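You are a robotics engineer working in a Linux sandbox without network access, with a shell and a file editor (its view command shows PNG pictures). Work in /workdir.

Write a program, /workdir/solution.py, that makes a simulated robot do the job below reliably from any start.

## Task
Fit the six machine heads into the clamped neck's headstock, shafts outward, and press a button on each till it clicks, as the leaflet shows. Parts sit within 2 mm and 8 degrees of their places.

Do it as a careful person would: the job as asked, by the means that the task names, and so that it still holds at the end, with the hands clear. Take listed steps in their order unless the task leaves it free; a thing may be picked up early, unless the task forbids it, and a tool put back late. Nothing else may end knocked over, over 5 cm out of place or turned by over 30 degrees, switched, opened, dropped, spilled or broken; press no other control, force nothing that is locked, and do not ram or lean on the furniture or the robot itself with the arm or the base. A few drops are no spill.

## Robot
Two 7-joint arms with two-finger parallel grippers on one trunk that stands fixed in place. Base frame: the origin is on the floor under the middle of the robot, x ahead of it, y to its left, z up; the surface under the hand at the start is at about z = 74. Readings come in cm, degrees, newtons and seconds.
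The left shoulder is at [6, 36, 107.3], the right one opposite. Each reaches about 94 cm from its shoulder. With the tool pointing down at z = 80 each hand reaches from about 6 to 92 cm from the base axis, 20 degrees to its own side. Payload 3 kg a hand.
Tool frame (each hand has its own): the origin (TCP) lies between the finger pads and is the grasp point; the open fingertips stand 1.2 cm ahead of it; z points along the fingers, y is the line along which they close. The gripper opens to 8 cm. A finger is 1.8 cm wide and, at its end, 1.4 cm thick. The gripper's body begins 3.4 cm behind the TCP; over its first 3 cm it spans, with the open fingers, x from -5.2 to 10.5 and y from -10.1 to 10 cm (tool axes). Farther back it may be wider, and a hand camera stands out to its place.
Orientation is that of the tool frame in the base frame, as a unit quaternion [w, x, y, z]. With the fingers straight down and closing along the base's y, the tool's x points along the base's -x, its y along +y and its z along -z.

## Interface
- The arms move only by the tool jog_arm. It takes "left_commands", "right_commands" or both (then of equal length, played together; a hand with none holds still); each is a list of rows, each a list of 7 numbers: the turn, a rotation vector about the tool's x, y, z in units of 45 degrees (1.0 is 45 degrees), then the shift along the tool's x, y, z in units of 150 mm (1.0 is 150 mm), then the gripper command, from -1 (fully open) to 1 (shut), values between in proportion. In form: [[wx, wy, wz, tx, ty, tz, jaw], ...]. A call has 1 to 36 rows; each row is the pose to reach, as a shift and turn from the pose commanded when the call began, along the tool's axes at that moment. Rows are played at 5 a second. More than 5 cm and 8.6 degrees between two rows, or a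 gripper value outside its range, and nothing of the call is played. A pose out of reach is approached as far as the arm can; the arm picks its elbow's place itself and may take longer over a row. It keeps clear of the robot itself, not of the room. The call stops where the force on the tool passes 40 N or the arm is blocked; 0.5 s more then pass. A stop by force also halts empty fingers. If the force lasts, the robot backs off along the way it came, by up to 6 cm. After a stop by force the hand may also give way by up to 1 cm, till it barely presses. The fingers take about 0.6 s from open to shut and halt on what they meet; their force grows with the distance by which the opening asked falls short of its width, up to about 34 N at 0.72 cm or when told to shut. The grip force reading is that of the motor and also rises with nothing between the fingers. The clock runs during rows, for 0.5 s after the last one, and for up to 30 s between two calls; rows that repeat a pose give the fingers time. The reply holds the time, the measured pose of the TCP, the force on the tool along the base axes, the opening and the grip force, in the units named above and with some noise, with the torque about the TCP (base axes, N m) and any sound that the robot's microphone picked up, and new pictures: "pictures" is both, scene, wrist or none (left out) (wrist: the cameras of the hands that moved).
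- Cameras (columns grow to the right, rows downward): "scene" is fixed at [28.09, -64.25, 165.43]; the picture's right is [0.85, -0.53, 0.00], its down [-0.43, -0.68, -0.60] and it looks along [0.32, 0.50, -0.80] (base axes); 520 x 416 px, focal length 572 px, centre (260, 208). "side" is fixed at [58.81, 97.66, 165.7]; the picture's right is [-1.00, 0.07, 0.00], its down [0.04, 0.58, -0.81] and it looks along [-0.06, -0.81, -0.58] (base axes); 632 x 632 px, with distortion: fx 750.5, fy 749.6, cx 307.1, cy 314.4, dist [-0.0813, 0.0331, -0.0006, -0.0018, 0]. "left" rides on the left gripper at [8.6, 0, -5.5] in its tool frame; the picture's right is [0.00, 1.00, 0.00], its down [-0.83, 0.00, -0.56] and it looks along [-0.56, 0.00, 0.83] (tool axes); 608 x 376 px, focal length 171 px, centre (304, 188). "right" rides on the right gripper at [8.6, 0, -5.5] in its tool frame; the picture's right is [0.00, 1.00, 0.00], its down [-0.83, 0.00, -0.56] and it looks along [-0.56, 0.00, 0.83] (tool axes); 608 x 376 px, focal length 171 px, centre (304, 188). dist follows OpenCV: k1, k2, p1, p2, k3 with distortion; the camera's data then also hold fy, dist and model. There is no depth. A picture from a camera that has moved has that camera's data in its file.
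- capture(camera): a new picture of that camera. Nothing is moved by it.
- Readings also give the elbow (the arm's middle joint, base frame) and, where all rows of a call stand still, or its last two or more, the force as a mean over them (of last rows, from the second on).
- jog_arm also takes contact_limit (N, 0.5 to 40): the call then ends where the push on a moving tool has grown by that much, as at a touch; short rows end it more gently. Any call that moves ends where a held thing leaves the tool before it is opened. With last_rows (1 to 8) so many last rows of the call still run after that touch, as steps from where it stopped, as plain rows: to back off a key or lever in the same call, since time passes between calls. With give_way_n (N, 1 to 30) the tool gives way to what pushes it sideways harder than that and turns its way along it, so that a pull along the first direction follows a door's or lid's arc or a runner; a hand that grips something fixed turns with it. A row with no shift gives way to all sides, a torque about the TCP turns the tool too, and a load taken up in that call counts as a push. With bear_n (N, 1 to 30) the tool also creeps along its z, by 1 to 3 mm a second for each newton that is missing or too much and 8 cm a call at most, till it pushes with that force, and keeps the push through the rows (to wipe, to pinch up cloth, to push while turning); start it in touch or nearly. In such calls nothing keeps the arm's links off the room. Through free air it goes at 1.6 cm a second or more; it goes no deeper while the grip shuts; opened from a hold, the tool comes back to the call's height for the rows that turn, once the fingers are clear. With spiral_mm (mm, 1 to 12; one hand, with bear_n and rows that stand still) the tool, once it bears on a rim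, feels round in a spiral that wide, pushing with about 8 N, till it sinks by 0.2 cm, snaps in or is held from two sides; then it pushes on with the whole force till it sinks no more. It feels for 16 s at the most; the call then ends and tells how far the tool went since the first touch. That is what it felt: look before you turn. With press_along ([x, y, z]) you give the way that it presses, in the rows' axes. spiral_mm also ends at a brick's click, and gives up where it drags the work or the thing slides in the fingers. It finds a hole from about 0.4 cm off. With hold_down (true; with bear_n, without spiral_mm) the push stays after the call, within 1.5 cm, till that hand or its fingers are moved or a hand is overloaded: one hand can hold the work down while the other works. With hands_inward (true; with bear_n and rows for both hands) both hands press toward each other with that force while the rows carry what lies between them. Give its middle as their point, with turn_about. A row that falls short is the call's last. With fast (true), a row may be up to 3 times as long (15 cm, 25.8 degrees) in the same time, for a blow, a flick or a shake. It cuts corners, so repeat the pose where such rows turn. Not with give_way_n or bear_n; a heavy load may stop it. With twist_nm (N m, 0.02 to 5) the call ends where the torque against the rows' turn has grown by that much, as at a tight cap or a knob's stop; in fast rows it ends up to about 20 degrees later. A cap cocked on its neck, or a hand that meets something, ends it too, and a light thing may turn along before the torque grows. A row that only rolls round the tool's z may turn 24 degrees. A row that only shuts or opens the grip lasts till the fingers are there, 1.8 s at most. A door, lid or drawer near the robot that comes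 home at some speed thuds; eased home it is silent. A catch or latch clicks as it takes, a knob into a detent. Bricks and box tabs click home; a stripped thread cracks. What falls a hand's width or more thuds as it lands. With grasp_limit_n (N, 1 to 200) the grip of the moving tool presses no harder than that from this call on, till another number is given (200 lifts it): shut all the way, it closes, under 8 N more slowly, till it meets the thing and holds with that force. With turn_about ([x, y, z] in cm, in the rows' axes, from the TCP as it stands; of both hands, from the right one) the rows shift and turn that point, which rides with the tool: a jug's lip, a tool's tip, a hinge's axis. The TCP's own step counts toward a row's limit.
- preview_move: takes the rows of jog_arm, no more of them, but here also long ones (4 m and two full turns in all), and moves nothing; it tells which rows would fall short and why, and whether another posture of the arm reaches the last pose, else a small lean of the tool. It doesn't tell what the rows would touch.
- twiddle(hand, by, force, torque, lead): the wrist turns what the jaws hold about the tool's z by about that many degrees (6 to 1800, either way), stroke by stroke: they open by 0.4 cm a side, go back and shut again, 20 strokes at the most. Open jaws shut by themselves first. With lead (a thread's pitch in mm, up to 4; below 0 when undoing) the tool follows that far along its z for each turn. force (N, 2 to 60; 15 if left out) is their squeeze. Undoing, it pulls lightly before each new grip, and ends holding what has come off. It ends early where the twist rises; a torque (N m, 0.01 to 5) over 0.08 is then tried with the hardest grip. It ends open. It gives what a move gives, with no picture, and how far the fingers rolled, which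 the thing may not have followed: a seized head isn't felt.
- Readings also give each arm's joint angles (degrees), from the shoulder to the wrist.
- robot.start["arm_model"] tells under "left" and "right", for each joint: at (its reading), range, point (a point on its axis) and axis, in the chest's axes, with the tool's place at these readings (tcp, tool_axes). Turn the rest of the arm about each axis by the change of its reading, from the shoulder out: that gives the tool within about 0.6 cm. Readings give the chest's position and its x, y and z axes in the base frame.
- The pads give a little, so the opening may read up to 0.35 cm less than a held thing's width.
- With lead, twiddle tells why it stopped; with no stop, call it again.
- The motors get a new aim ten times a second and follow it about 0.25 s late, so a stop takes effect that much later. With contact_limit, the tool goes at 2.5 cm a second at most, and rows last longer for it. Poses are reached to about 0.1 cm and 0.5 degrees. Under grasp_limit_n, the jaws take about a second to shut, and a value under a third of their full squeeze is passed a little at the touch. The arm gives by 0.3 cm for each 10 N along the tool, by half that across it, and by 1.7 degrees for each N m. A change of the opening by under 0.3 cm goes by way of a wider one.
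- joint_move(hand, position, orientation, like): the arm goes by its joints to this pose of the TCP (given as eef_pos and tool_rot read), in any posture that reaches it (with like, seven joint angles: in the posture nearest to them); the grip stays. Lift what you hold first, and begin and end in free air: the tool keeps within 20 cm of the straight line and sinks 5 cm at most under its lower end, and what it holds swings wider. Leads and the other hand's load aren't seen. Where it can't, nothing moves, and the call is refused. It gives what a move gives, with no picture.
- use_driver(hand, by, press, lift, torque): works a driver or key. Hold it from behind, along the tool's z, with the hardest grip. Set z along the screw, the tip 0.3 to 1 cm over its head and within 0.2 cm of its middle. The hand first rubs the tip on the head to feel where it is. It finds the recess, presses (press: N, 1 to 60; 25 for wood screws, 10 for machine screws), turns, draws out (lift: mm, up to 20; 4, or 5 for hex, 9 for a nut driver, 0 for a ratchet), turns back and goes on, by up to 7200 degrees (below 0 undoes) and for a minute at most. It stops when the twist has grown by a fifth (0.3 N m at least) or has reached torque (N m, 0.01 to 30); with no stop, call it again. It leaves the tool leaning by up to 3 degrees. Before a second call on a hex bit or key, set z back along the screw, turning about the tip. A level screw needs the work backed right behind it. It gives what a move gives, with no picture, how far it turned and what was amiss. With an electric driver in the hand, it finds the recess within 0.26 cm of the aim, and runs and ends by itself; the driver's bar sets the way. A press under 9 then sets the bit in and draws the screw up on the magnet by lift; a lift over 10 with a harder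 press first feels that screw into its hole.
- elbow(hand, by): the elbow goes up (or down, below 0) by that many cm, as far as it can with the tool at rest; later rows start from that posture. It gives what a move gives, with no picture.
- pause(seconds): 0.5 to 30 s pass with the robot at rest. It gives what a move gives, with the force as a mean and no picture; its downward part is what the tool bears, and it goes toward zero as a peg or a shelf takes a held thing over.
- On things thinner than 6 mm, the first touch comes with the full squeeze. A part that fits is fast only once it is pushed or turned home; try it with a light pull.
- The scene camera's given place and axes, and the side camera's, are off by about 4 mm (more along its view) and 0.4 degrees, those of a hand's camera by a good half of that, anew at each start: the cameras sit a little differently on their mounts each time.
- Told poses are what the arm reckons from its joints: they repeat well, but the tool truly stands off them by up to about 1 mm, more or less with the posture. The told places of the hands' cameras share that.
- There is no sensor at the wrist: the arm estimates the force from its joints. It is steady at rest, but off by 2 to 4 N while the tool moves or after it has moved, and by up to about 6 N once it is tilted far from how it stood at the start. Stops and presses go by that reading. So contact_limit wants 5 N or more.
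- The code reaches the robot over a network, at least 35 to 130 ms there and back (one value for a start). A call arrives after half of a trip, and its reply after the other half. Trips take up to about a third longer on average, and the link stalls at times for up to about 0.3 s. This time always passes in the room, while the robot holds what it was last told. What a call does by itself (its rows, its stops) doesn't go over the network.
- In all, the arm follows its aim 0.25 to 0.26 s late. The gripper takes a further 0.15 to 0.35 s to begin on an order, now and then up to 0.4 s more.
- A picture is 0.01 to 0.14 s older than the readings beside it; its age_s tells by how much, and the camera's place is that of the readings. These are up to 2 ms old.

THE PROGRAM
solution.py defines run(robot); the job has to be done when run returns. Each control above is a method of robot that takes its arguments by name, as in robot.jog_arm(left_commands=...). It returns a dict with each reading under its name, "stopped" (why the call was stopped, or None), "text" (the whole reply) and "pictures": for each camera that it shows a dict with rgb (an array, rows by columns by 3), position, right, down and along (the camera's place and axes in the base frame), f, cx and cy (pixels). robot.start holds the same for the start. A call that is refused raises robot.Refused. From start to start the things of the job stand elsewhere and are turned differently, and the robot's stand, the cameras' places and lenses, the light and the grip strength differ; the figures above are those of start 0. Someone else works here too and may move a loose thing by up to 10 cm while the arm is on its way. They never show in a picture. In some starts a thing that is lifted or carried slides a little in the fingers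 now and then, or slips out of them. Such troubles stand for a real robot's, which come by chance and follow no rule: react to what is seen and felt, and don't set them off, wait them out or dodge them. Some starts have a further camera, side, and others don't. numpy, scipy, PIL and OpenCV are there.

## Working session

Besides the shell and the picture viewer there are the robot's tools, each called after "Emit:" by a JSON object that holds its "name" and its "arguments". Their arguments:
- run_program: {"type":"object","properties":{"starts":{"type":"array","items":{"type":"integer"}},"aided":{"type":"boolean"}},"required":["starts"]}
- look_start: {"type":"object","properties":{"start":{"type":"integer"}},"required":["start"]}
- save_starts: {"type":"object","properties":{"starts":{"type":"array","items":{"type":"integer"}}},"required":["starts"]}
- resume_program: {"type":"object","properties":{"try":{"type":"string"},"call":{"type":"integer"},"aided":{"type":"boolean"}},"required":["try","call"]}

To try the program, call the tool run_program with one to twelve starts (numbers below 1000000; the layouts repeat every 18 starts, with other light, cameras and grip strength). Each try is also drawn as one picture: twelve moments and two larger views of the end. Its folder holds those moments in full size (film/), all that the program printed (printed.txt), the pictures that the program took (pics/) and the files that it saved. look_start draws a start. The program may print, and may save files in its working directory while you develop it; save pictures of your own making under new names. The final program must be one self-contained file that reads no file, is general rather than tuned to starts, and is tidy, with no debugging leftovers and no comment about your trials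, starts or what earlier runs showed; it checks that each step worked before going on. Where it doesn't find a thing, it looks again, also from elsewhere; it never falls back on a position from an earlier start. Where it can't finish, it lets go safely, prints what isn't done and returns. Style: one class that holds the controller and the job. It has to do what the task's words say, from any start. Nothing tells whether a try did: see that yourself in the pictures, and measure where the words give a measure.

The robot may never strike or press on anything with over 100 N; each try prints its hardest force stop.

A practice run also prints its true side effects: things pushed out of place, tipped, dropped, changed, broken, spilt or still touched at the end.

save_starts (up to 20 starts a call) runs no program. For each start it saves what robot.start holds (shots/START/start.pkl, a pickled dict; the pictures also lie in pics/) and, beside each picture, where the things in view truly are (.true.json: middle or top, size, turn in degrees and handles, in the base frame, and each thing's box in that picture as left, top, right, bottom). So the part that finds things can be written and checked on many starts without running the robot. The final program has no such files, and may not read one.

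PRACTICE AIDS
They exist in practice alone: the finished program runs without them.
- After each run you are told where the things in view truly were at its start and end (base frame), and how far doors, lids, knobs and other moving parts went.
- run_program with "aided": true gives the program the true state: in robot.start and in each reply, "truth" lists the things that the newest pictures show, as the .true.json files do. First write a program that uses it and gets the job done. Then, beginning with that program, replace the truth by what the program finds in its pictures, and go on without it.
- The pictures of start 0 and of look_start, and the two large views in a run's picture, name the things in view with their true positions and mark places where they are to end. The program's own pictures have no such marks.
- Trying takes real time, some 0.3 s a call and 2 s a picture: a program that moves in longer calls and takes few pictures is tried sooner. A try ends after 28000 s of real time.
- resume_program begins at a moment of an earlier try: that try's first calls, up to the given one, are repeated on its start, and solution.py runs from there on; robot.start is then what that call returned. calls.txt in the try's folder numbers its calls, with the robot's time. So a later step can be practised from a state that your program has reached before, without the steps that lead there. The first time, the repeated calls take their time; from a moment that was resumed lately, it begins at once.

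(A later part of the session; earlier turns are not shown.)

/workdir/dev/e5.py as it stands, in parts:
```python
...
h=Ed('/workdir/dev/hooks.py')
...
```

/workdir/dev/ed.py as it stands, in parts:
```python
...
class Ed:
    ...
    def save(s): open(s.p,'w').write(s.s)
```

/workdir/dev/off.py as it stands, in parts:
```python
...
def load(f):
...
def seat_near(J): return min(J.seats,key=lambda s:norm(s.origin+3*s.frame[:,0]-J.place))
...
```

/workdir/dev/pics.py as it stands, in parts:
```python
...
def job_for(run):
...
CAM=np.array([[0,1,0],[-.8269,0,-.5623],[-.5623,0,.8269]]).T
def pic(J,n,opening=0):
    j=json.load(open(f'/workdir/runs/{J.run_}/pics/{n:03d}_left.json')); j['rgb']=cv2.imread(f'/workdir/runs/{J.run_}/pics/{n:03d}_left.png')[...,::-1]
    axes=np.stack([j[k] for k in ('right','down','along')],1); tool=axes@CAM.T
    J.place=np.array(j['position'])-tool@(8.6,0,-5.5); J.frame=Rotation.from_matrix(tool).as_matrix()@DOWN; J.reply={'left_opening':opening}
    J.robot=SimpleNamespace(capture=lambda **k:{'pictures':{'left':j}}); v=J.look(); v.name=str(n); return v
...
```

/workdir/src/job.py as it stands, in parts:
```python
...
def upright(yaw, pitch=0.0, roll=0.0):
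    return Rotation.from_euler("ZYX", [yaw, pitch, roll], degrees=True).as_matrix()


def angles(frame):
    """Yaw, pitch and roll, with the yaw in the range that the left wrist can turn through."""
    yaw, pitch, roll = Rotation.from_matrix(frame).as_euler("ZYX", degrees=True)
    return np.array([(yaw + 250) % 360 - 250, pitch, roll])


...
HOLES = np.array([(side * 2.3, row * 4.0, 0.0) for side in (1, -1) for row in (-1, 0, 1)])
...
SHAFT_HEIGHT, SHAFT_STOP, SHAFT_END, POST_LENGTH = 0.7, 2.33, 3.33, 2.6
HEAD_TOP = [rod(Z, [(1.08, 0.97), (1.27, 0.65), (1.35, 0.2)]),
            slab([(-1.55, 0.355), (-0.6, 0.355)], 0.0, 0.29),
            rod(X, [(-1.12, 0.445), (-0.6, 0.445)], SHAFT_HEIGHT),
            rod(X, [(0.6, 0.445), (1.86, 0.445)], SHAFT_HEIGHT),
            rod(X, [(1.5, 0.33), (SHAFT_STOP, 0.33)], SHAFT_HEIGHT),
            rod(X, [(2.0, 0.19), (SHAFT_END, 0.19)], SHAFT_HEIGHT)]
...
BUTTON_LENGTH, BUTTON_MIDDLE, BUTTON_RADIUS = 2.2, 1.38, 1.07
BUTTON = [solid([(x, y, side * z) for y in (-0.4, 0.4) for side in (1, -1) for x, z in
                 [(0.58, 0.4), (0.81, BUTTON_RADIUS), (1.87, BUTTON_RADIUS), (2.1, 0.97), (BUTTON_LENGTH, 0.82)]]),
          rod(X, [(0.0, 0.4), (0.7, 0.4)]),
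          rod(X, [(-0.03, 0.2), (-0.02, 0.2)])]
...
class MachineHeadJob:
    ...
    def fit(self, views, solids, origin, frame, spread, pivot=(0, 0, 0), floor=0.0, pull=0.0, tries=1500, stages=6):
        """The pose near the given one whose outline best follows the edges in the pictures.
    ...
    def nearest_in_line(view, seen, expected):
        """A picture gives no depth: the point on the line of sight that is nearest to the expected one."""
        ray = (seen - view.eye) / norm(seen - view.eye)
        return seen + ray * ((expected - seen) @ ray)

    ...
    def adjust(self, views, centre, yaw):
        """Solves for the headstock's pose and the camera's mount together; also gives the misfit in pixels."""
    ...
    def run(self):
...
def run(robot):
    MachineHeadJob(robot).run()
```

```bash
cd /workdir && ls runs/051_start76; wc -l runs/051_start76/calls.txt; sed -n 1,5p runs/051_start76/calls.txt | cut -c1-250; ls runs/051_start76/pics | grep png | tr '\n' ' '
```

```text
calls.txt
film
film.png
pics
printed.txt
solution.py
414 runs/051_start76/calls.txt
1 3.2 s jog_arm
2 5.5 s jog_arm
3 5.7 s capture
4 8.1 s jog_arm
5 8.2 s capture
000_left.png 000_right.png 000_scene.png 000_side.png 004_left.png 006_left.png 008_left.png 011_left.png 013_left.png 016_left.png 018_left.png 020_left.png 024_left.png 026_left.png 029_left.png 031_left.png 034_left.png 036_left.png 044_left.png 050_left.png 053_left.png 055_left.png 063_left.png 069_left.png 072_left.png 074_left.png 082_left.png 088_left.png 090_left.png 093_left.png 101_left.png 107_left.png 109_left.png 112_left.png 119_left.png 127_left.png 131_left.png 133_left.png 140_left.png 145_left.png 148_left.png 150_left.png 159_left.png 170_left.png 177_left.png 184_left.png 186_left.png 188_left.png 197_left.png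 208_left.png 215_left.png 224_left.png 226_left.png 228_left.png 237_left.png 248_left.png 256_left.png 259_left.png 261_left.png 269_left.png 280_left.png 287_left.png 293_left.png 295_left.png 297_left.png 306_left.png 317_left.png 323_left.png 325_left.png 327_left.png 336_left.png 346_left.png 348_left.png 350_left.png 359_left.png 361_left.png 363_left.png 365_left.png 367_left.png 370_left.png 372_left.png 374_left.png 376_left.png 378_left.png 380_left.png 382_left.png 384_left.png 387_left.png 389_left.png 391_left.png 393_left.png 395_left.png 397_left.png 399_left.png 402_left.png 404_left.png 408_left.png 410_left.png 412_left.png 414_left.png 416_left.png 418_left.png 420_left.png 422_left.png 424_left.png 426_left.png 428_left.png 430_left.png 433_left.png 435_left.png 437_left.png 439_left.png 441_left.png 443_left.png 445_left.png 447_left.png 449_left.png 451_left.png 454_left.png 456_left.png 458_left.png 460_left.png 462_left.png 
```

```bash
cd /workdir && python3 - <<'E'
from PIL import Image, ImageDraw
ns=[323,325,327,336,346,348,350,359]
W=Image.new('RGB',(2*912,4*480))
for i,n in enumerate(ns):
    im=Image.open(f'runs/051_start76/pics/{n:03d}_left.png').crop((152,130,456,290+0)).resize((912,480),Image.LANCZOS)
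    ImageDraw.Draw(im).text((5,5),str(n),fill='yellow')
    W.paste(im,((i%2)*912,(i//2)*480))
W.save('/tmp/s76.png')
E
sed -n 300,365p runs/051_start76/calls.txt | tr '\n' ';'
```

```text
300 507.6 s jog_arm;301 513.4 s jog_arm;302 515.3 s jog_arm;303 515.4 s capture;304 517.6 s jog_arm;305 517.7 s capture;306 520.0 s jog_arm;307 520.1 s capture;308 522.5 s jog_arm;309 523.6 s jog_arm;310 526.6 s jog_arm;311 528.2 s jog_arm;312 530.6 s jog_arm;313 536.0 s jog_arm;314 537.8 s jog_arm;315 537.9 s capture;316 540.2 s jog_arm;317 540.3 s capture;318 542.9 s jog_arm;319 543.0 s capture;320 544.9 s jog_arm;321 545.0 s capture;322 549.6 s jog_arm;323 549.7 s capture;324 551.8 s jog_arm;325 551.9 s capture;326 555.5 s jog_arm;327 555.6 s capture;328 564.4 s jog_arm;329 564.5 s capture;330 566.7 s jog_arm;331 566.8 s capture;332 570.5 s jog_arm;333 570.6 s capture;334 573.2 s jog_arm;335 573.3 s capture;336 576.0 s jog_arm;337 576.1 s capture;338 578.4 s jog_arm;339 578.5 s capture;340 581.5 s jog_arm;341 581.6 s capture;342 583.9 s jog_arm;343 584.0 s capture;344 587.5 s jog_arm;345 587.5 s capture;346 589.8 s jog_arm;347 589.9 s capture;348 594.0 s jog_arm;349 594.1 s capture;350 596.5 s jog_arm;351 596.5 s capture;352 599.0 s jog_arm;353 599.1 s capture;354 605.4 s jog_arm;355 607.6 s jog_arm;356 607.7 s capture;357 610.1 s jog_arm;358 610.2 s capture;359 615.8 s jog_arm;360 617.6 s jog_arm;361 617.7 s capture;362 620.0 s jog_arm;363 620.0 s capture;364 622.5 s jog_arm;365 622.6 s capture;
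```

View /tmp/s76.png

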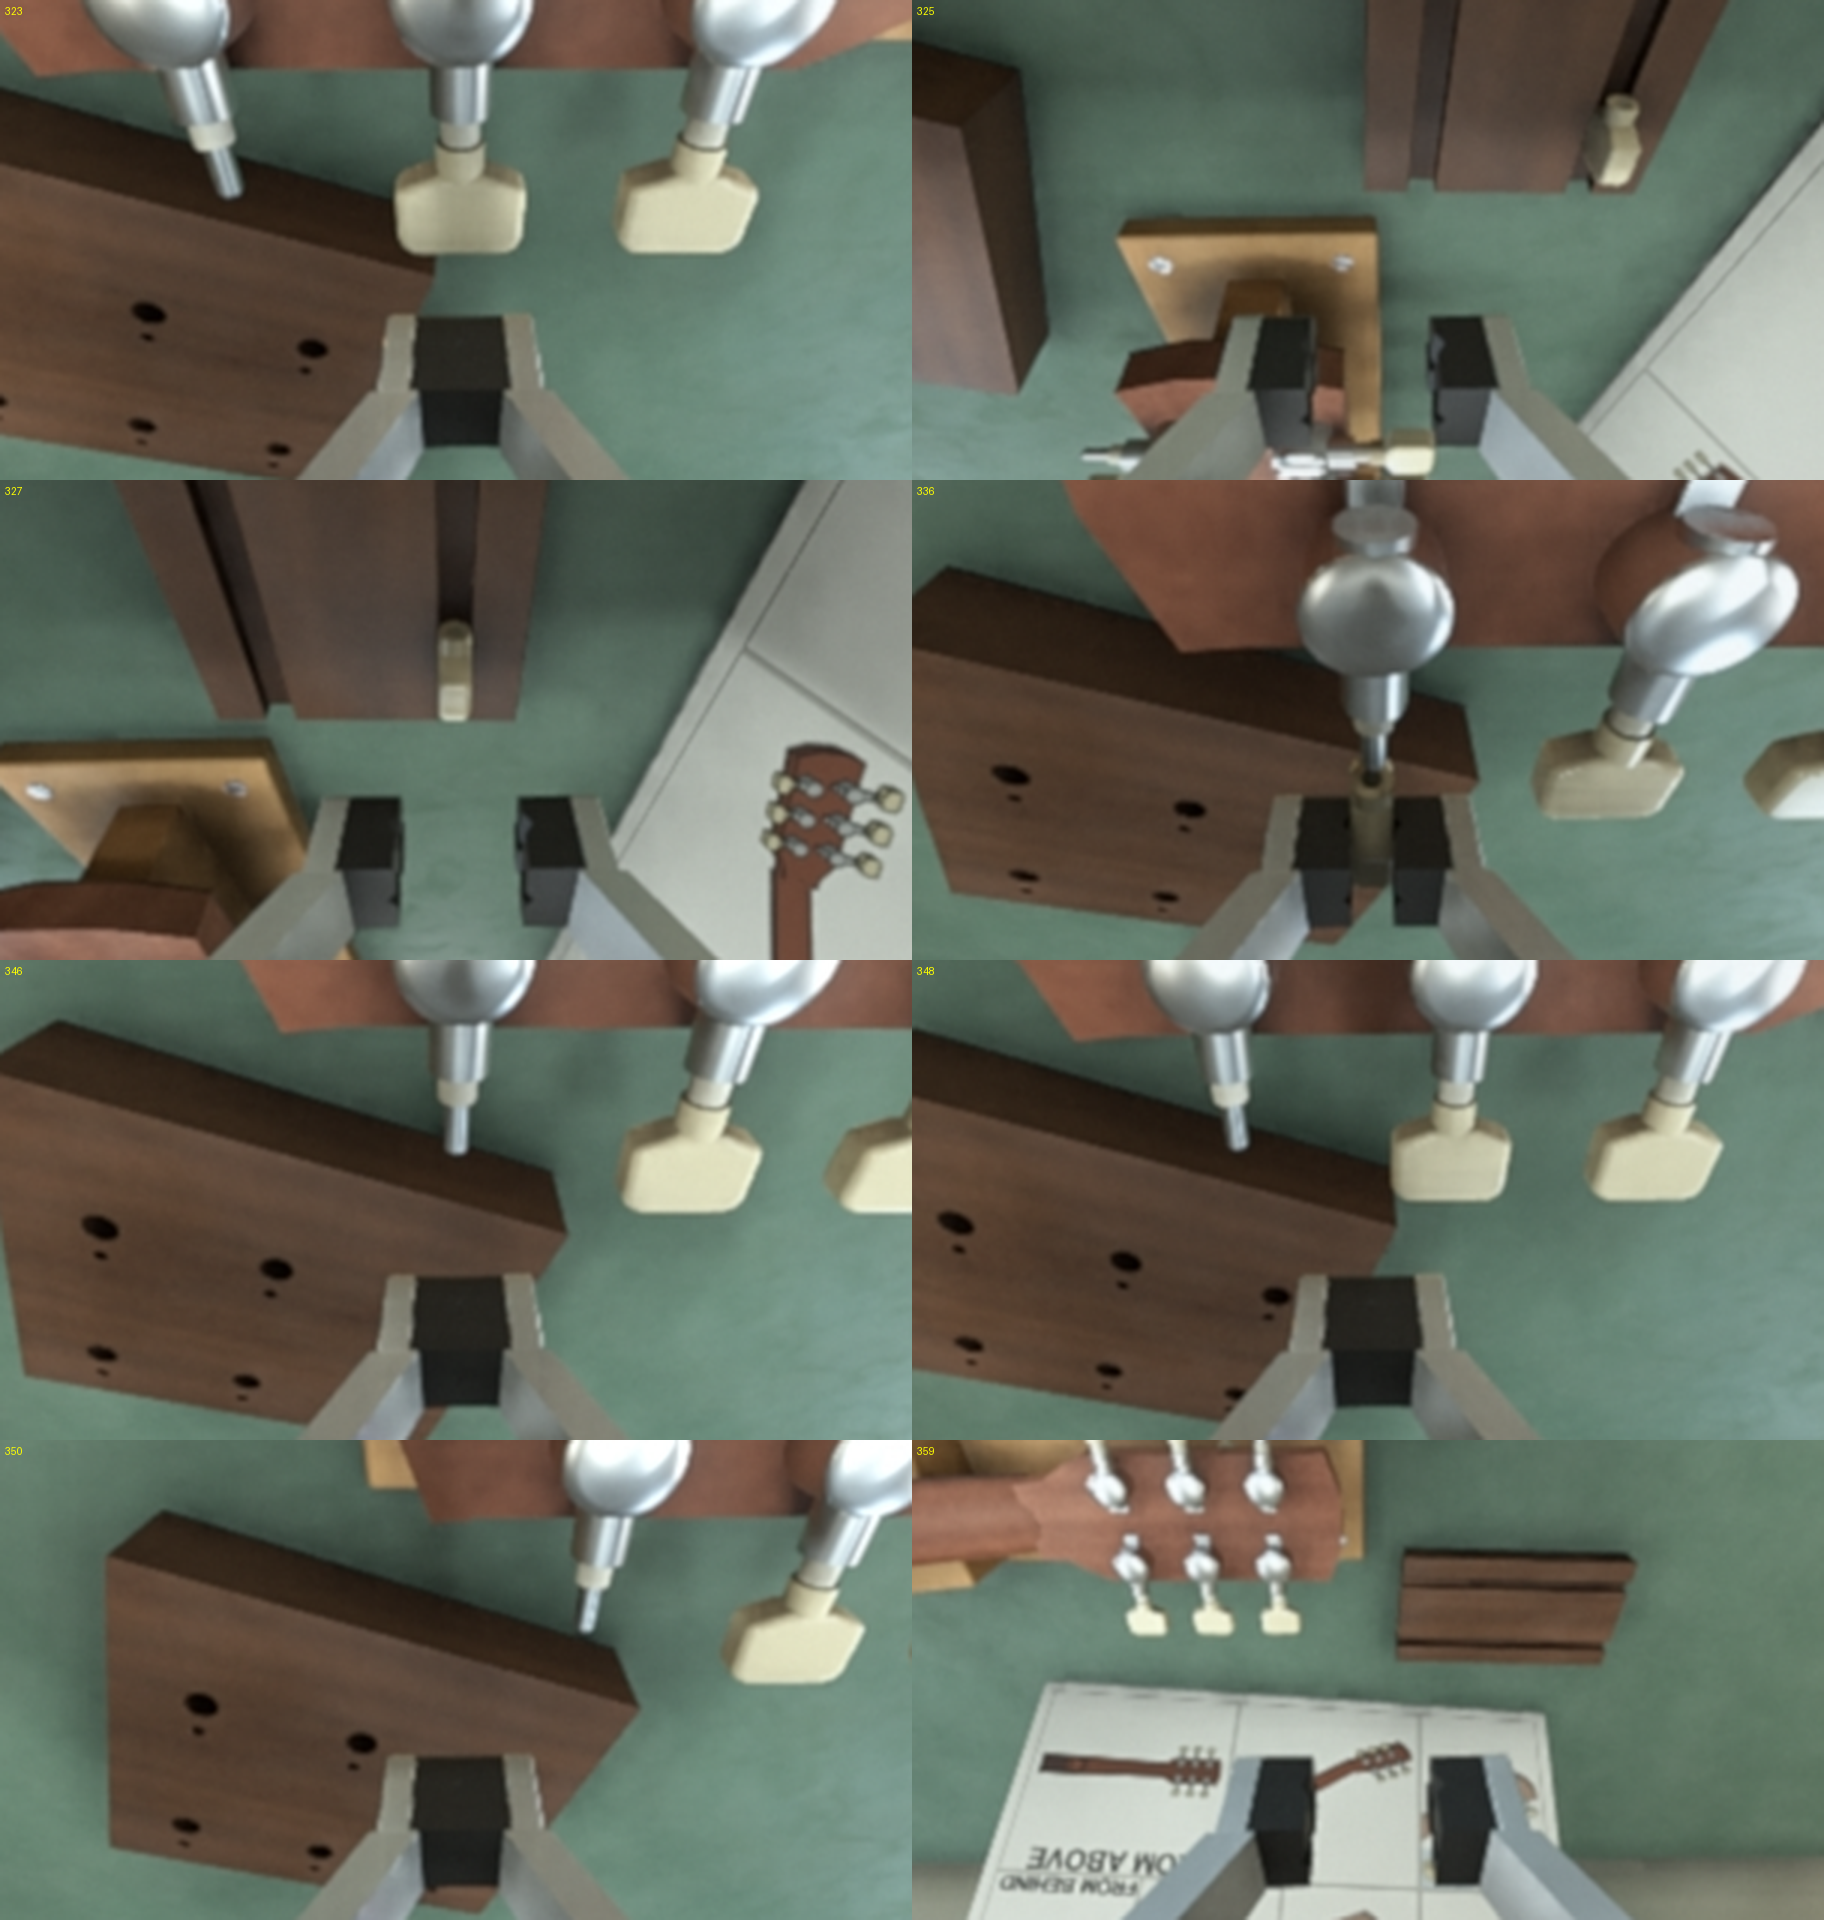

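```bash
cd /workdir && python3 - <<'E'
from PIL import Image, ImageDraw
ns=[269,306,336,295,297,327]
W=Image.new('RGB',(3*600,2*800))
for i,n in enumerate(ns):
    im=Image.open(f'runs/051_start76/pics/{n:03d}_left.png').crop((266,180,341,280)).resize((600,800),Image.BICUBIC)
    ImageDraw.Draw(im).text((5,5),str(n),fill='yellow')
    W.paste(im,((i%3)*600,(i//3)*800))
W.save('/tmp/s76b.png')
E
sed -n 262,303p runs/051_start76/calls.txt | tr '\n' ';'; cat dev/build.sh; cat dev/hooks.py; ls dev
```

```text
262 445.1 s jog_arm;263 446.9 s jog_arm;264 447.9 s jog_arm;265 448.0 s capture;266 449.2 s jog_arm;267 450.3 s jog_arm;268 451.3 s jog_arm;269 454.3 s jog_arm;270 455.7 s jog_arm;271 457.1 s jog_arm;272 458.9 s jog_arm;273 464.7 s jog_arm;274 466.6 s jog_arm;275 466.7 s capture;276 468.6 s jog_arm;277 469.6 s jog_arm;278 472.0 s jog_arm;279 473.4 s jog_arm;280 475.5 s jog_arm;281 475.6 s capture;282 480.7 s jog_arm;283 480.8 s capture;284 482.2 s jog_arm;285 482.3 s capture;286 484.2 s jog_arm;287 486.0 s jog_arm;288 487.6 s jog_arm;289 488.8 s jog_arm;290 494.2 s jog_arm;291 496.2 s jog_arm;292 497.2 s jog_arm;293 497.3 s capture;294 498.5 s jog_arm;295 499.5 s jog_arm;296 500.5 s jog_arm;297 503.2 s jog_arm;298 504.6 s jog_arm;299 506.0 s jog_arm;300 507.6 s jog_arm;301 513.4 s jog_arm;302 515.3 s jog_arm;303 515.4 s capture;cd /workdir; cat src/job.py dev/hooks.py > solution.py; python3 -c "import solution"; rm -rf __pycache__


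# ======================= dev hooks =======================
import pickle as _pk, sys as _sys, time as _time, traceback as _tb
np.set_printoptions(precision=2, suppress=True, linewidth=200)
class Dev(MachineHeadJob):
    n = 0; truth = None; calls = 0; quiet = False; scores = []
    def take(self, reply):
        if reply.get('truth'): self.truth = reply['truth']
        return super().take(reply)
    def who(self):
        f = _sys._getframe(2); names = []
        while f and len(names) < 2:
            if f.f_code.co_name not in ('move', 'jog', 'look', 'w', '<genexpr>', 'fit', 'fit_turned'): names.append(f.f_code.co_name)
            f = f.f_back
        return '<'.join(names)
    def jog(self, rows, hand='left', **limits):
        try: super().jog(rows, hand, **limits)
        finally:
            self.calls += 1
            r = self.reply
            extra = [l for l in r['text'].split('\n') if l and not l.startswith(('left_', 'right_', 'chest', 't:', 'left joints', 'right joints'))]
            print(f"  j{self.calls} t{r['t']:.0f} {self.who()} n{len(rows)}", self.place, angles(self.frame).round(1), 'F', np.round(r.get('left_mean force', r['left_force']), 1), 'op', r['left_opening'], r['left_finger_force'], r['stopped'] or '', extra or '')
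            w = self.who()
            if any(k in w for k in ('thread_button', 'level_button', 'push_button')) and getattr(self, 'seat', None): print('      true', w.split('<')[0], self.near(self.seat, 'button'))
    def move(self, *stops, **kw):
        e = super().move(*stops, **kw)
        if kw.get('hand', 'left') == 'left': print('      miss', self.place - stops[-1][0])
        return e
    def look(self):
        cap = self.robot.capture; box = {}
        class R:
            Refused = self.robot.Refused
            def capture(_, **kw): box['r'] = cap(**kw); return box['r']
        real, self.robot = self.robot, R()
        try: v = super().look()
        finally: self.robot = real
        self.calls += 1
        if box['r'].get('truth'): self.truth = box['r']['truth']
        self.n += 1; v.name = f'v{self.n:03d}_{self.who().split("<")[0]}'
        d = {k: x for k, x in vars(v).items() if k not in ('edges', 'sharp', 'wide', 'rgb')}
        d.update(seat=getattr(self, 'seat', None) and self.seat.name, known=[(p.kind.name, p.kind is FLAT_BUTTONS, p.origin, p.frame) for p in self.known_parts()], blocks={k: (b.origin, b.frame) for k, b in self.blocks.items()}, rgb=v.rgb.astype(np.uint8), truth=self.truth, held=self.held and SimpleNamespace(origin=self.held.origin, frame=self.held.frame, flat=self.held.kind is FLAT_BUTTONS), centre_=self.centre, neck=self.neck, mount=self.mount)
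        _pk.dump(d, open(v.name + '.pkl', 'wb')); print('  LOOK', v.name, 'call', self.calls)
        return v
    def versus(self, solids, f):
        head = any(solids[0] is s for s in HEAD)
        if not self.truth: return ''
        c = f.origin + f.frame @ ((.89, 0, -.63) if head else (1.1, 0, 0))
        ts = [t for t in self.truth if ('head' if head else 'button') in t['name']]
        if not ts: return ''
        t = min(ts, key=lambda t: norm(t['centre'] - c))
        return f"| est-true {(c - t['centre']) @ upright(angles(f.frame)[0])} yaw {(angles(f.frame)[0] - t['yaw'] - 90 + 90) % 180 - 90:.0f} tilt {t['tilt']} span {t['foot_top_z'][1] - t['foot_top_z'][0]:.1f}"
    def fit(self, view, solids, *a, **k):
        f = super().fit(view, solids, *a, **k)
        if self.quiet:
            if k.get('stages') == 1 or f.merit > self.best.merit or a[2][0] < self.best.sp: self.best = f; f.sp = a[2][0]
        elif solids[0] is BUTTON[0] and len(solids) == 2: self.scores.append(round(float(f.score), 2))
        elif _sys._getframe(1).f_code.co_name != '<genexpr>': print('  FIT', self.who(), f'{f.score:.2f}', f.change, self.versus(solids, f))
        return f
    def fit_turned(self, view, solids, *a, **k):
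        f = super().fit_turned(view, solids, *a, **k)
        if len(view) == 2 and len(a[2]) == 2: print('  FLIP', [round(float(super(Dev, self).fit_turned(view, solids, a[0], a[1], (y,), *a[3:], **k).merit), 2) for y in a[2]])
        print('  FITT', self.who(), f'{f.score:.2f}', f.change, angles(f.frame).round(1), self.versus(solids, f))
        return f
    def inspect_button(self, seat):
        self.scores = []
        try: b = super().inspect_button(seat)
        except Setback: print('  SHAFT none', self.scores); raise
        print('  SHAFT', seat.name, [max(self.scores[i:i + 6]) for i in range(0, len(self.scores), 6)], np.round(b, 2), self.near(seat, 'button')); return b
    def near(self, seat, name):
        ts = [t for t in self.truth or [] if name in t['name'] and norm(t['centre'] - seat.origin - seat.frame[:, 0] * (3.4 if name == 'button' else .9)) < 2.5]
        return [((t['centre'] - seat.origin) @ seat.frame, t['yaw'], t['tilt'], t['foot_top_z']) for t in ts]
    def hole_pattern(self, *a, **k):
        r = super().hole_pattern(*a, **k); print('HOLES', r); return r
    def adjust(self, *a):
        r = super().adjust(*a); print('NECK', r[0][:4], r[0][4:7], np.degrees(r[0][7:10]), r[0][10:], round(r[1], 2)); return r
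    def sightings(self, *a):
        r = super().sightings(*a); print('SIGHT', [p.round(1).tolist() for p in r]); return r
    def survey(self, kind, *a):
        super().survey(kind, *a); b = self.blocks[kind.name]
        print('SURVEY', kind.name, 'block', b.origin, round(angles(b.frame)[0]), [p.origin[:2].round(1).tolist() for p in self.stock[kind.name]])
    def examine(self, kind, spot):
        print('EXAMINE', kind.name, (spot - self.centre) @ self.neck, 'call', self.calls); self.quiet = True
        try: r = super().examine(kind, spot)
        finally: self.quiet = False
        f = self.best; print('  STRAYFIT', r is not None, f'{f.score:.2f}', (f.origin - self.centre) @ self.neck, angles(f.frame).round(), self.versus(kind.solids, f)); return r
    def seize(self, b):
        super().seize(b); print('  SEIZED', angles(self.frame).round(), self.reply['left_opening'])
    def attempt(self, step, seat, *a, **k):
        self.seat = seat; print('STEP', step.__name__, seat.name, 'call', self.calls); return super().attempt(step, seat, *a, **k)
def run(robot):
    job = Dev(robot)
    try: job.run()
    except Exception: print('CRASH', _tb.format_exc())
    print('END', [(int(s.head), int(s.button)) for s in job.seats], 't', job.reply['t'], 'cpu', round(_time.process_time()))
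    print('\n' * 3000)
allfit.py
as1.py
ba.py
base.py
bh.py
bi.py
blk.py
bs.py
build.sh
cal1.py
cb.py
e1.py
e2.py
e3.py
e4.py
e5.py
e6.py
ed.py
ex.py
exp1.py
exp10.py
exp11.py
exp2.py
exp3.py
exp4.py
exp5.py
exp6.py
exp7.py
exp8.py
exp9.py
final_v1.py
final_v2.py
fm.py
full.sh
geo.py
gf.py
hooks.py
hp.py
job_029.py
job_ctx4.py
job_ctx5.py
job_ctx6.py
job_loosen.py
lay.py
light.py
light2.py
log.sh
loops.py
margins.py
mont.py
off.py
pics.py
ps.py
rec.sh
rect.py
roll.py
s71.py
slips.py
sum.sh
sv.py
sv2.py
sz.py
t.py
v0.py
vis.py
z1.py
z2.py
```

View /tmp/s76b.png

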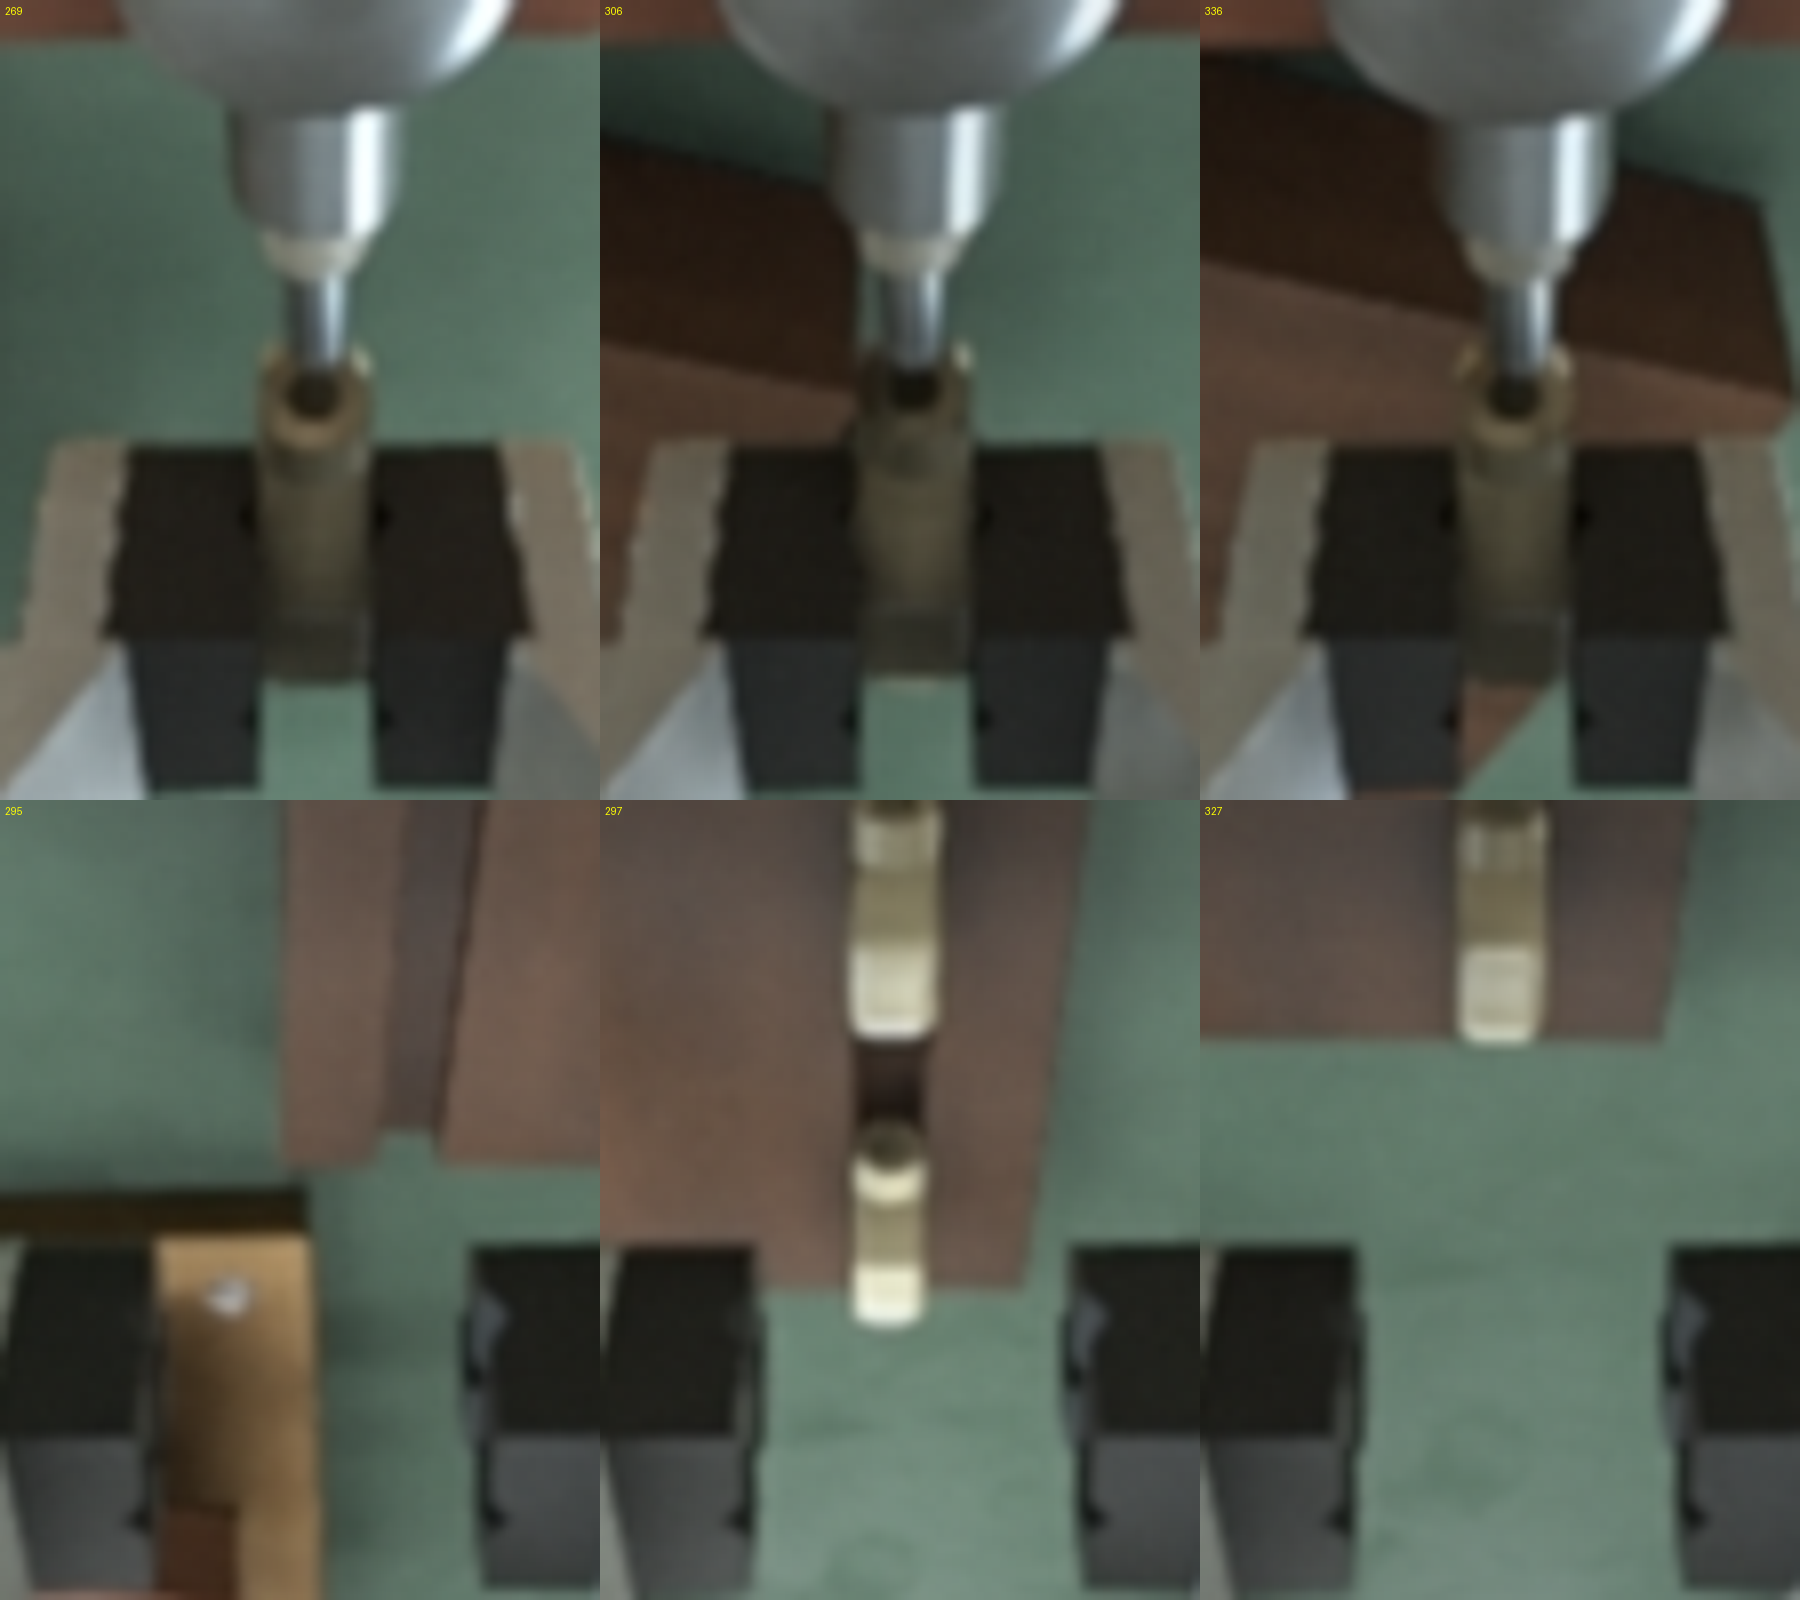

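```bash
cd /workdir/dev && cat off.py | head -30; cat > s76.py <<'E'
from pics import *
np.set_printoptions(precision=3,suppress=True)
J=job_for('051_start76'); 
x,m=J.adjust([pic(J,n,8) for n in J.ns[1:8]],J.centre,angles(J.neck)[0]); J.centre,J.neck,J.mount=x[:3],upright(x[3]),x[4:10]
J.seats=[SimpleNamespace(name=str(k),origin=J.centre+J.neck@h,frame=J.neck@upright(0 if h[0]>0 else 180),head=False,threaded=False) for k,h in enumerate(HOLES)]
print(J.centre,angles(J.neck),J.mount)
for n,k in ((159,0),(197,1),(237,2),(269,3),(306,4),(336,5)):
    v=pic(J,n,0.75); seat=J.seats[k]
    tip = seat.origin + seat.frame @ (SHAFT_END, 0, SHAFT_HEIGHT)
    head = J.fit([v], HEAD_TOP, seat.origin, seat.frame, (0.3, 0.2, 0, 0, 0, 7))
    aim = J.nearest_in_line(v, head.origin + head.frame @ (SHAFT_END, 0, SHAFT_HEIGHT), tip)
    expected=tip+0.6*seat.frame[:,0]
    bf=seat.frame@upright(0,0,angles(seat.frame.T@J.frame)[2])
    up=J.frame[:,2]
    b=J.fit([v],BUTTON,expected-0.3*up,bf,(0.3, 0.15, 0.6, 0, 6, 0), BUTTON_MIDDLE * X, pull=0.1 * np.r_[X, 0, 0, 0])
    slide=(expected-b.origin)@up
    print(n,'hand',angles(seat.frame.T@J.frame).round(1),'head',round(head.score,2),head.change,'aim',(aim-tip)@seat.frame,'\n    button',round(b.score,2),b.change,'slide',round(slide,2),'mouth',(J.nearest_in_line(v,b.origin,expected)-expected)@seat.frame)
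E
python3 s76.py
```

```text
"""offline helpers for the pkl views of dev/hooks.py"""
import sys, pickle, glob, importlib.util
import numpy as np, cv2
sys.path.insert(0,'/workdir/src')
sys.dont_write_bytecode=True
from job import *
np.set_printoptions(precision=2, suppress=True, linewidth=200)
def load(f):
    d=pickle.load(open(f,'rb'))
    J=MachineHeadJob.__new__(MachineHeadJob)
    J.place,J.frame,J.mount,J.centre,J.neck,J.held=d['place'],d['frame'],d['mount'],d['centre_'],d['neck'],d['held']
    J.stock={"head":[],"button":[]}; J.seats=[]; J.overviews=[]; J.blocks={k:part_at(HEADS if k=="head" else BUTTONS,*b) for k,b in d.get("blocks",{}).items()}
    J.known_parts=lambda:[part_at(HEADS if n=="head" else FLAT_BUTTONS if fl else BUTTONS,o,fr) for n,fl,o,fr in d.get("known",[])]
    J.reply={'left_opening':d['opening']}; J.shoulder=np.array([6,36,107.3]); J.opening=d['opening']
    eye,axes=d['told']
    pic=dict(rgb=d['rgb'],f=d['f'],cx=d['centre'][0]+.5,cy=d['centre'][1]+.5,position=eye,right=axes[:,0],down=axes[:,1],along=axes[:,2])
    J.robot=SimpleNamespace(capture=lambda **k:{'pictures':{'left':pic}})
    v=J.look(); v.truth=d['truth']; v.name=f.split('/')[-2][-8:]+'/'+f.split('/')[-1][:-4]
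    if J.centre is not None:
        J.seats=[SimpleNamespace(name=str(k),origin=J.centre+J.neck@h,frame=J.neck@upright(0 if h[0]>0 else 180)) for k,h in enumerate(HOLES)]
    return J,v
def seat_near(J): return min(J.seats,key=lambda s:norm(s.origin+3*s.frame[:,0]-J.place))
def draw(J,v,items,at,half=45,s=4,txt=''):
    c=J.project(v,np.asarray(at,float)).round().astype(int); x0,y0=c-half
    im=cv2.warpAffine(v.rgb,np.array([[s,0,-x0*s+(s-1)/2],[0,s,-y0*s+(s-1)/2]],float),(2*half*s,2*half*s),flags=cv2.INTER_CUBIC).clip(0,255).astype(np.uint8)
    T=lambda uv:((uv-(x0,y0))*s+(s-1)/2).round().astype(np.int32)
    for solids,f,*fl in items:
        for u in T(J.project(v,f.origin+J.outline(v,solids,f.origin,f.frame,fl[0] if fl else 0)[0]@f.frame.T)): cv2.circle(im,tuple(map(int,u)),1,(0,255,255),-1)
    for k,t in enumerate((v.name+'\n'+txt).split('\n')): cv2.putText(im,t,(3,12+13*k),0,.42,(255,255,0),1)
    return im
[65.696 -1.945 80.151] [0.319 0.    0.   ] [-0.154  0.146  0.189  0.004  0.007  0.004]
159 hand [ 0.3 -6.6 -0.3] head 0.74 [-0.022 -0.041  0.     0.     0.    -0.523] aim [-0.008 -0.072 -0.011] 
    button 0.52 [ 0.105 -0.063  0.164  0.    -0.229  0.   ] slide 0.16 mouth [-0.018 -0.066 -0.026]
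197 hand [ 0.2 -6.7 -0.1] head 0.72 [ 0.061 -0.087  0.     0.     0.    -1.503] aim [ 0.022 -0.174  0.029] 
    button 0.58 [ 0.046 -0.016  0.341  0.    -1.234  0.   ] slide -0.0 mouth [ 0.034 -0.016  0.047]
237 hand [ 0.2 -6.8 -0.1] head 0.74 [ 0.052 -0.082  0.     0.     0.     0.771] aim [ 0.02  -0.037  0.025] 
    button 0.56 [ 0.096  0.006  0.317  0.    -1.085  0.   ] slide 0.02 mouth [0.041 0.005 0.057]
269 hand [-0.4 -7.   0.2] head 0.71 [ 0.114 -0.068  0.     0.     0.     0.144] aim [ 0.042 -0.061  0.054] 
    button 0.49 [ 0.132 -0.085  0.281  0.    -0.702  0.   ] slide 0.05 mouth [ 0.041 -0.086  0.057]
306 hand [-0.4 -7.2  0.1] head 0.7 [ 0.063 -0.03   0.     0.     0.    -0.674] aim [ 0.023 -0.07   0.03 ] 
    button 0.34 [ 0.137 -0.053  0.299  0.    -3.768  0.   ] slide 0.11 mouth [ 0.017 -0.055  0.023]
336 hand [ 0.3 -7.1 -0. ] head 0.73 [ 0.043 -0.068  0.     0.     0.     1.083] aim [ 0.015 -0.006  0.02 ] 
    button 0.15 [ 0.096 -0.066  0.6    0.     6.     0.   ] slide -0.43 mouth [ 0.242 -0.064  0.383]
```

```bash
cd /workdir && ls runs/*/*thread_button*.pkl | wc -l; ls runs/*/*thread_button*.pkl | cut -d/ -f2 | cut -d_ -f1 | sort | uniq -c | tr '\n' ' '; echo; ls -d runs/*/pics | cut -d/ -f2 | cut -d_ -f1 | sort | uniq -c | tr '\n' ' '; nproc; cat dev/slips.py | head -30
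```

```text
557
      5 013      23 014      25 015      78 016      12 019       6 020      13 021      40 027      77 029      77 031       4 035      78 038      51 044      12 046      18 047      25 049      13 050 
      1 002       1 003       1 004       1 005       1 006       1 007       1 008       4 009      12 010       1 011       1 012       1 013       4 014       4 015      12 016       6 017       1 018       2 019       2 020       2 021       1 022       1 023       1 024       1 025       1 026       6 027       1 028      12 029       1 030      12 031       1 035       4 036       4 037      12 038       8 044      12 045       2 046       2 047       1 048       4 049       2 050      12 051 2
import sys,re
for d in sys.argv[1:]:
    print(d); prev=None
    for l in open(d+'/printed.txt'):
        if l.startswith('ALL neck'): print(l.strip())
        if 'heard' in l or 'force' in l.lower() and not l.startswith('HAND'): print('   ',l.strip()[:200])
        if not l.startswith('HAND'): continue
        m=re.match(r'HAND (\w+) ([\d.]+) \[(.*)\] (\S+) (\S+) (\S+) (\S+)',l)
        if m:
            v=[float(x) for x in m[3].split()]+[float(m[4]),float(m[5]),float(m[6])]
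            if m[1] in('grip',) or (m[1] not in('push','open') and (max(abs(a-b) for a,b in zip(v[:3],prev[:3]))>0.13 or abs(v[4]-prev[4])>1.5 or (abs(v[3]-prev[3])>2 and v[5]!=2.2))): print(l.strip()[5:])
            prev=v
        else: print(re.sub(r"'name.*'centre'|'size.*'yaw'","",l.strip()[5:]))
```

```bash
cd /workdir/dev && cat > td.py <<'E'
"""dataset of threading views -> /tmp/td.pkl"""
from pics import *
import os
from multiprocessing import Pool
def slim(v): 
    d={k:x for k,x in vars(v).items() if k not in('edges','sharp','wide','rgb','truth')}; d['rgb']=v.rgb.astype(np.uint8); return d
def from_pkl(f):
    J,v=load(f)
    if J.held is None or not hasattr(J.held,'flat'): return []
    s=seat_near(J)
    return [dict(view=slim(v),name=v.name,origin=J.place+J.frame@J.held.origin,frame=J.frame@J.held.frame,flat=J.held.flat,seat=(s.origin,s.frame),exact=True,truth=v.truth)]
def from_run(run):
    try:
        J=MachineHeadJob.__new__(MachineHeadJob); J=job_for(run)
        if run[:3]=='051':
            x,m=J.adjust([pic(J,n,8) for n in J.ns[1:8]],J.centre,angles(J.neck)[0]); J.centre,J.neck,J.mount=x[:3],upright(x[3]),x[4:10]
    except Exception as e: print(run,e); return []
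    seats=[SimpleNamespace(origin=J.centre+J.neck@h,frame=J.neck@upright(0 if h[0]>0 else 180)) for h in HOLES]; out=[]
    for n in J.ns[8:]:
        j=json.load(open(f'/workdir/runs/{run}/pics/{n:03d}_left.json'))
        tool=np.stack([j[k] for k in ('right','down','along')],1)@CAM.T; place=np.array(j['position'])-tool@(8.6,0,-5.5)
        for s in seats:
            d=(place-s.origin)@s.frame
            if 4.7<d[0]<5.9 and abs(d[1])<0.6 and 1.3<d[2]<2.3:
                v=pic(J,n,0.75); a=angles(s.frame.T@J.frame); 
                pitch=a[1]; bf=J.frame@upright(0,-pitch)
                hold=-(np.array([BUTTON_MIDDLE,0,1.52-BUTTON_RADIUS])+0.6*upright(0,pitch)[:,2])
                v.name=f'{run}/{n}'
                out.append(dict(view=slim(v),name=v.name,origin=place+bf@hold,frame=bf,flat=False,seat=(s.origin,s.frame),exact=False,d=d,a=a))
    return out
if __name__=='__main__':
    pk=[f for r in('029','031','038','044','046','047','049','050') for f in sorted(glob.glob(f'/workdir/runs/{r}_*/*thread_button*.pkl'))]
    runs=[d.split('/')[-1] for r in('036','037','045','051') for d in sorted(glob.glob(f'/workdir/runs/{r}_*')) if not glob.glob(d+'/*.pkl')]
    with Pool(2) as p: data=sum(p.map(from_pkl,pk),[])+sum(p.map(from_run,runs),[])
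    pickle.dump(data,open('/tmp/td.pkl','wb')); print(len(data),sum(d['exact'] for d in data))
    for d in data:
        if not d['exact'] and '76' in d['name']: print(d['name'],d['d'],d['a'],(d['origin']-d['seat'][0])@d['seat'][1])
E
export OMP_NUM_THREADS=1 OPENBLAS_NUM_THREADS=1; time python3 td.py
```

```text
502 351
045_start66/376 [ 5.4  -0.04  1.73] [-0.19 -7.35 -0.01] [ 4.1  -0.03  0.69]
051_start76/159 [ 5.33 -0.02  1.65] [ 0.27 -6.6  -0.34] [ 4.02 -0.03  0.61]
051_start76/197 [5.27 0.03 1.79] [ 0.22 -6.66 -0.12] [3.96 0.02 0.75]
051_start76/237 [5.3  0.04 1.78] [ 0.21 -6.78 -0.06] [3.99 0.04 0.74]
051_start76/269 [ 5.25 -0.06  1.81] [-0.44 -7.01  0.24] [ 3.95 -0.05  0.76]
051_start76/306 [ 5.24 -0.04  1.79] [-0.42 -7.18  0.09] [ 3.94 -0.03  0.74]
051_start76/336 [ 5.21 -0.02  1.73] [ 0.34 -7.1  -0.03] [ 3.9  -0.03  0.69]
real	0m34.145s
user	0m55.183s
sys	0m5.050s
```

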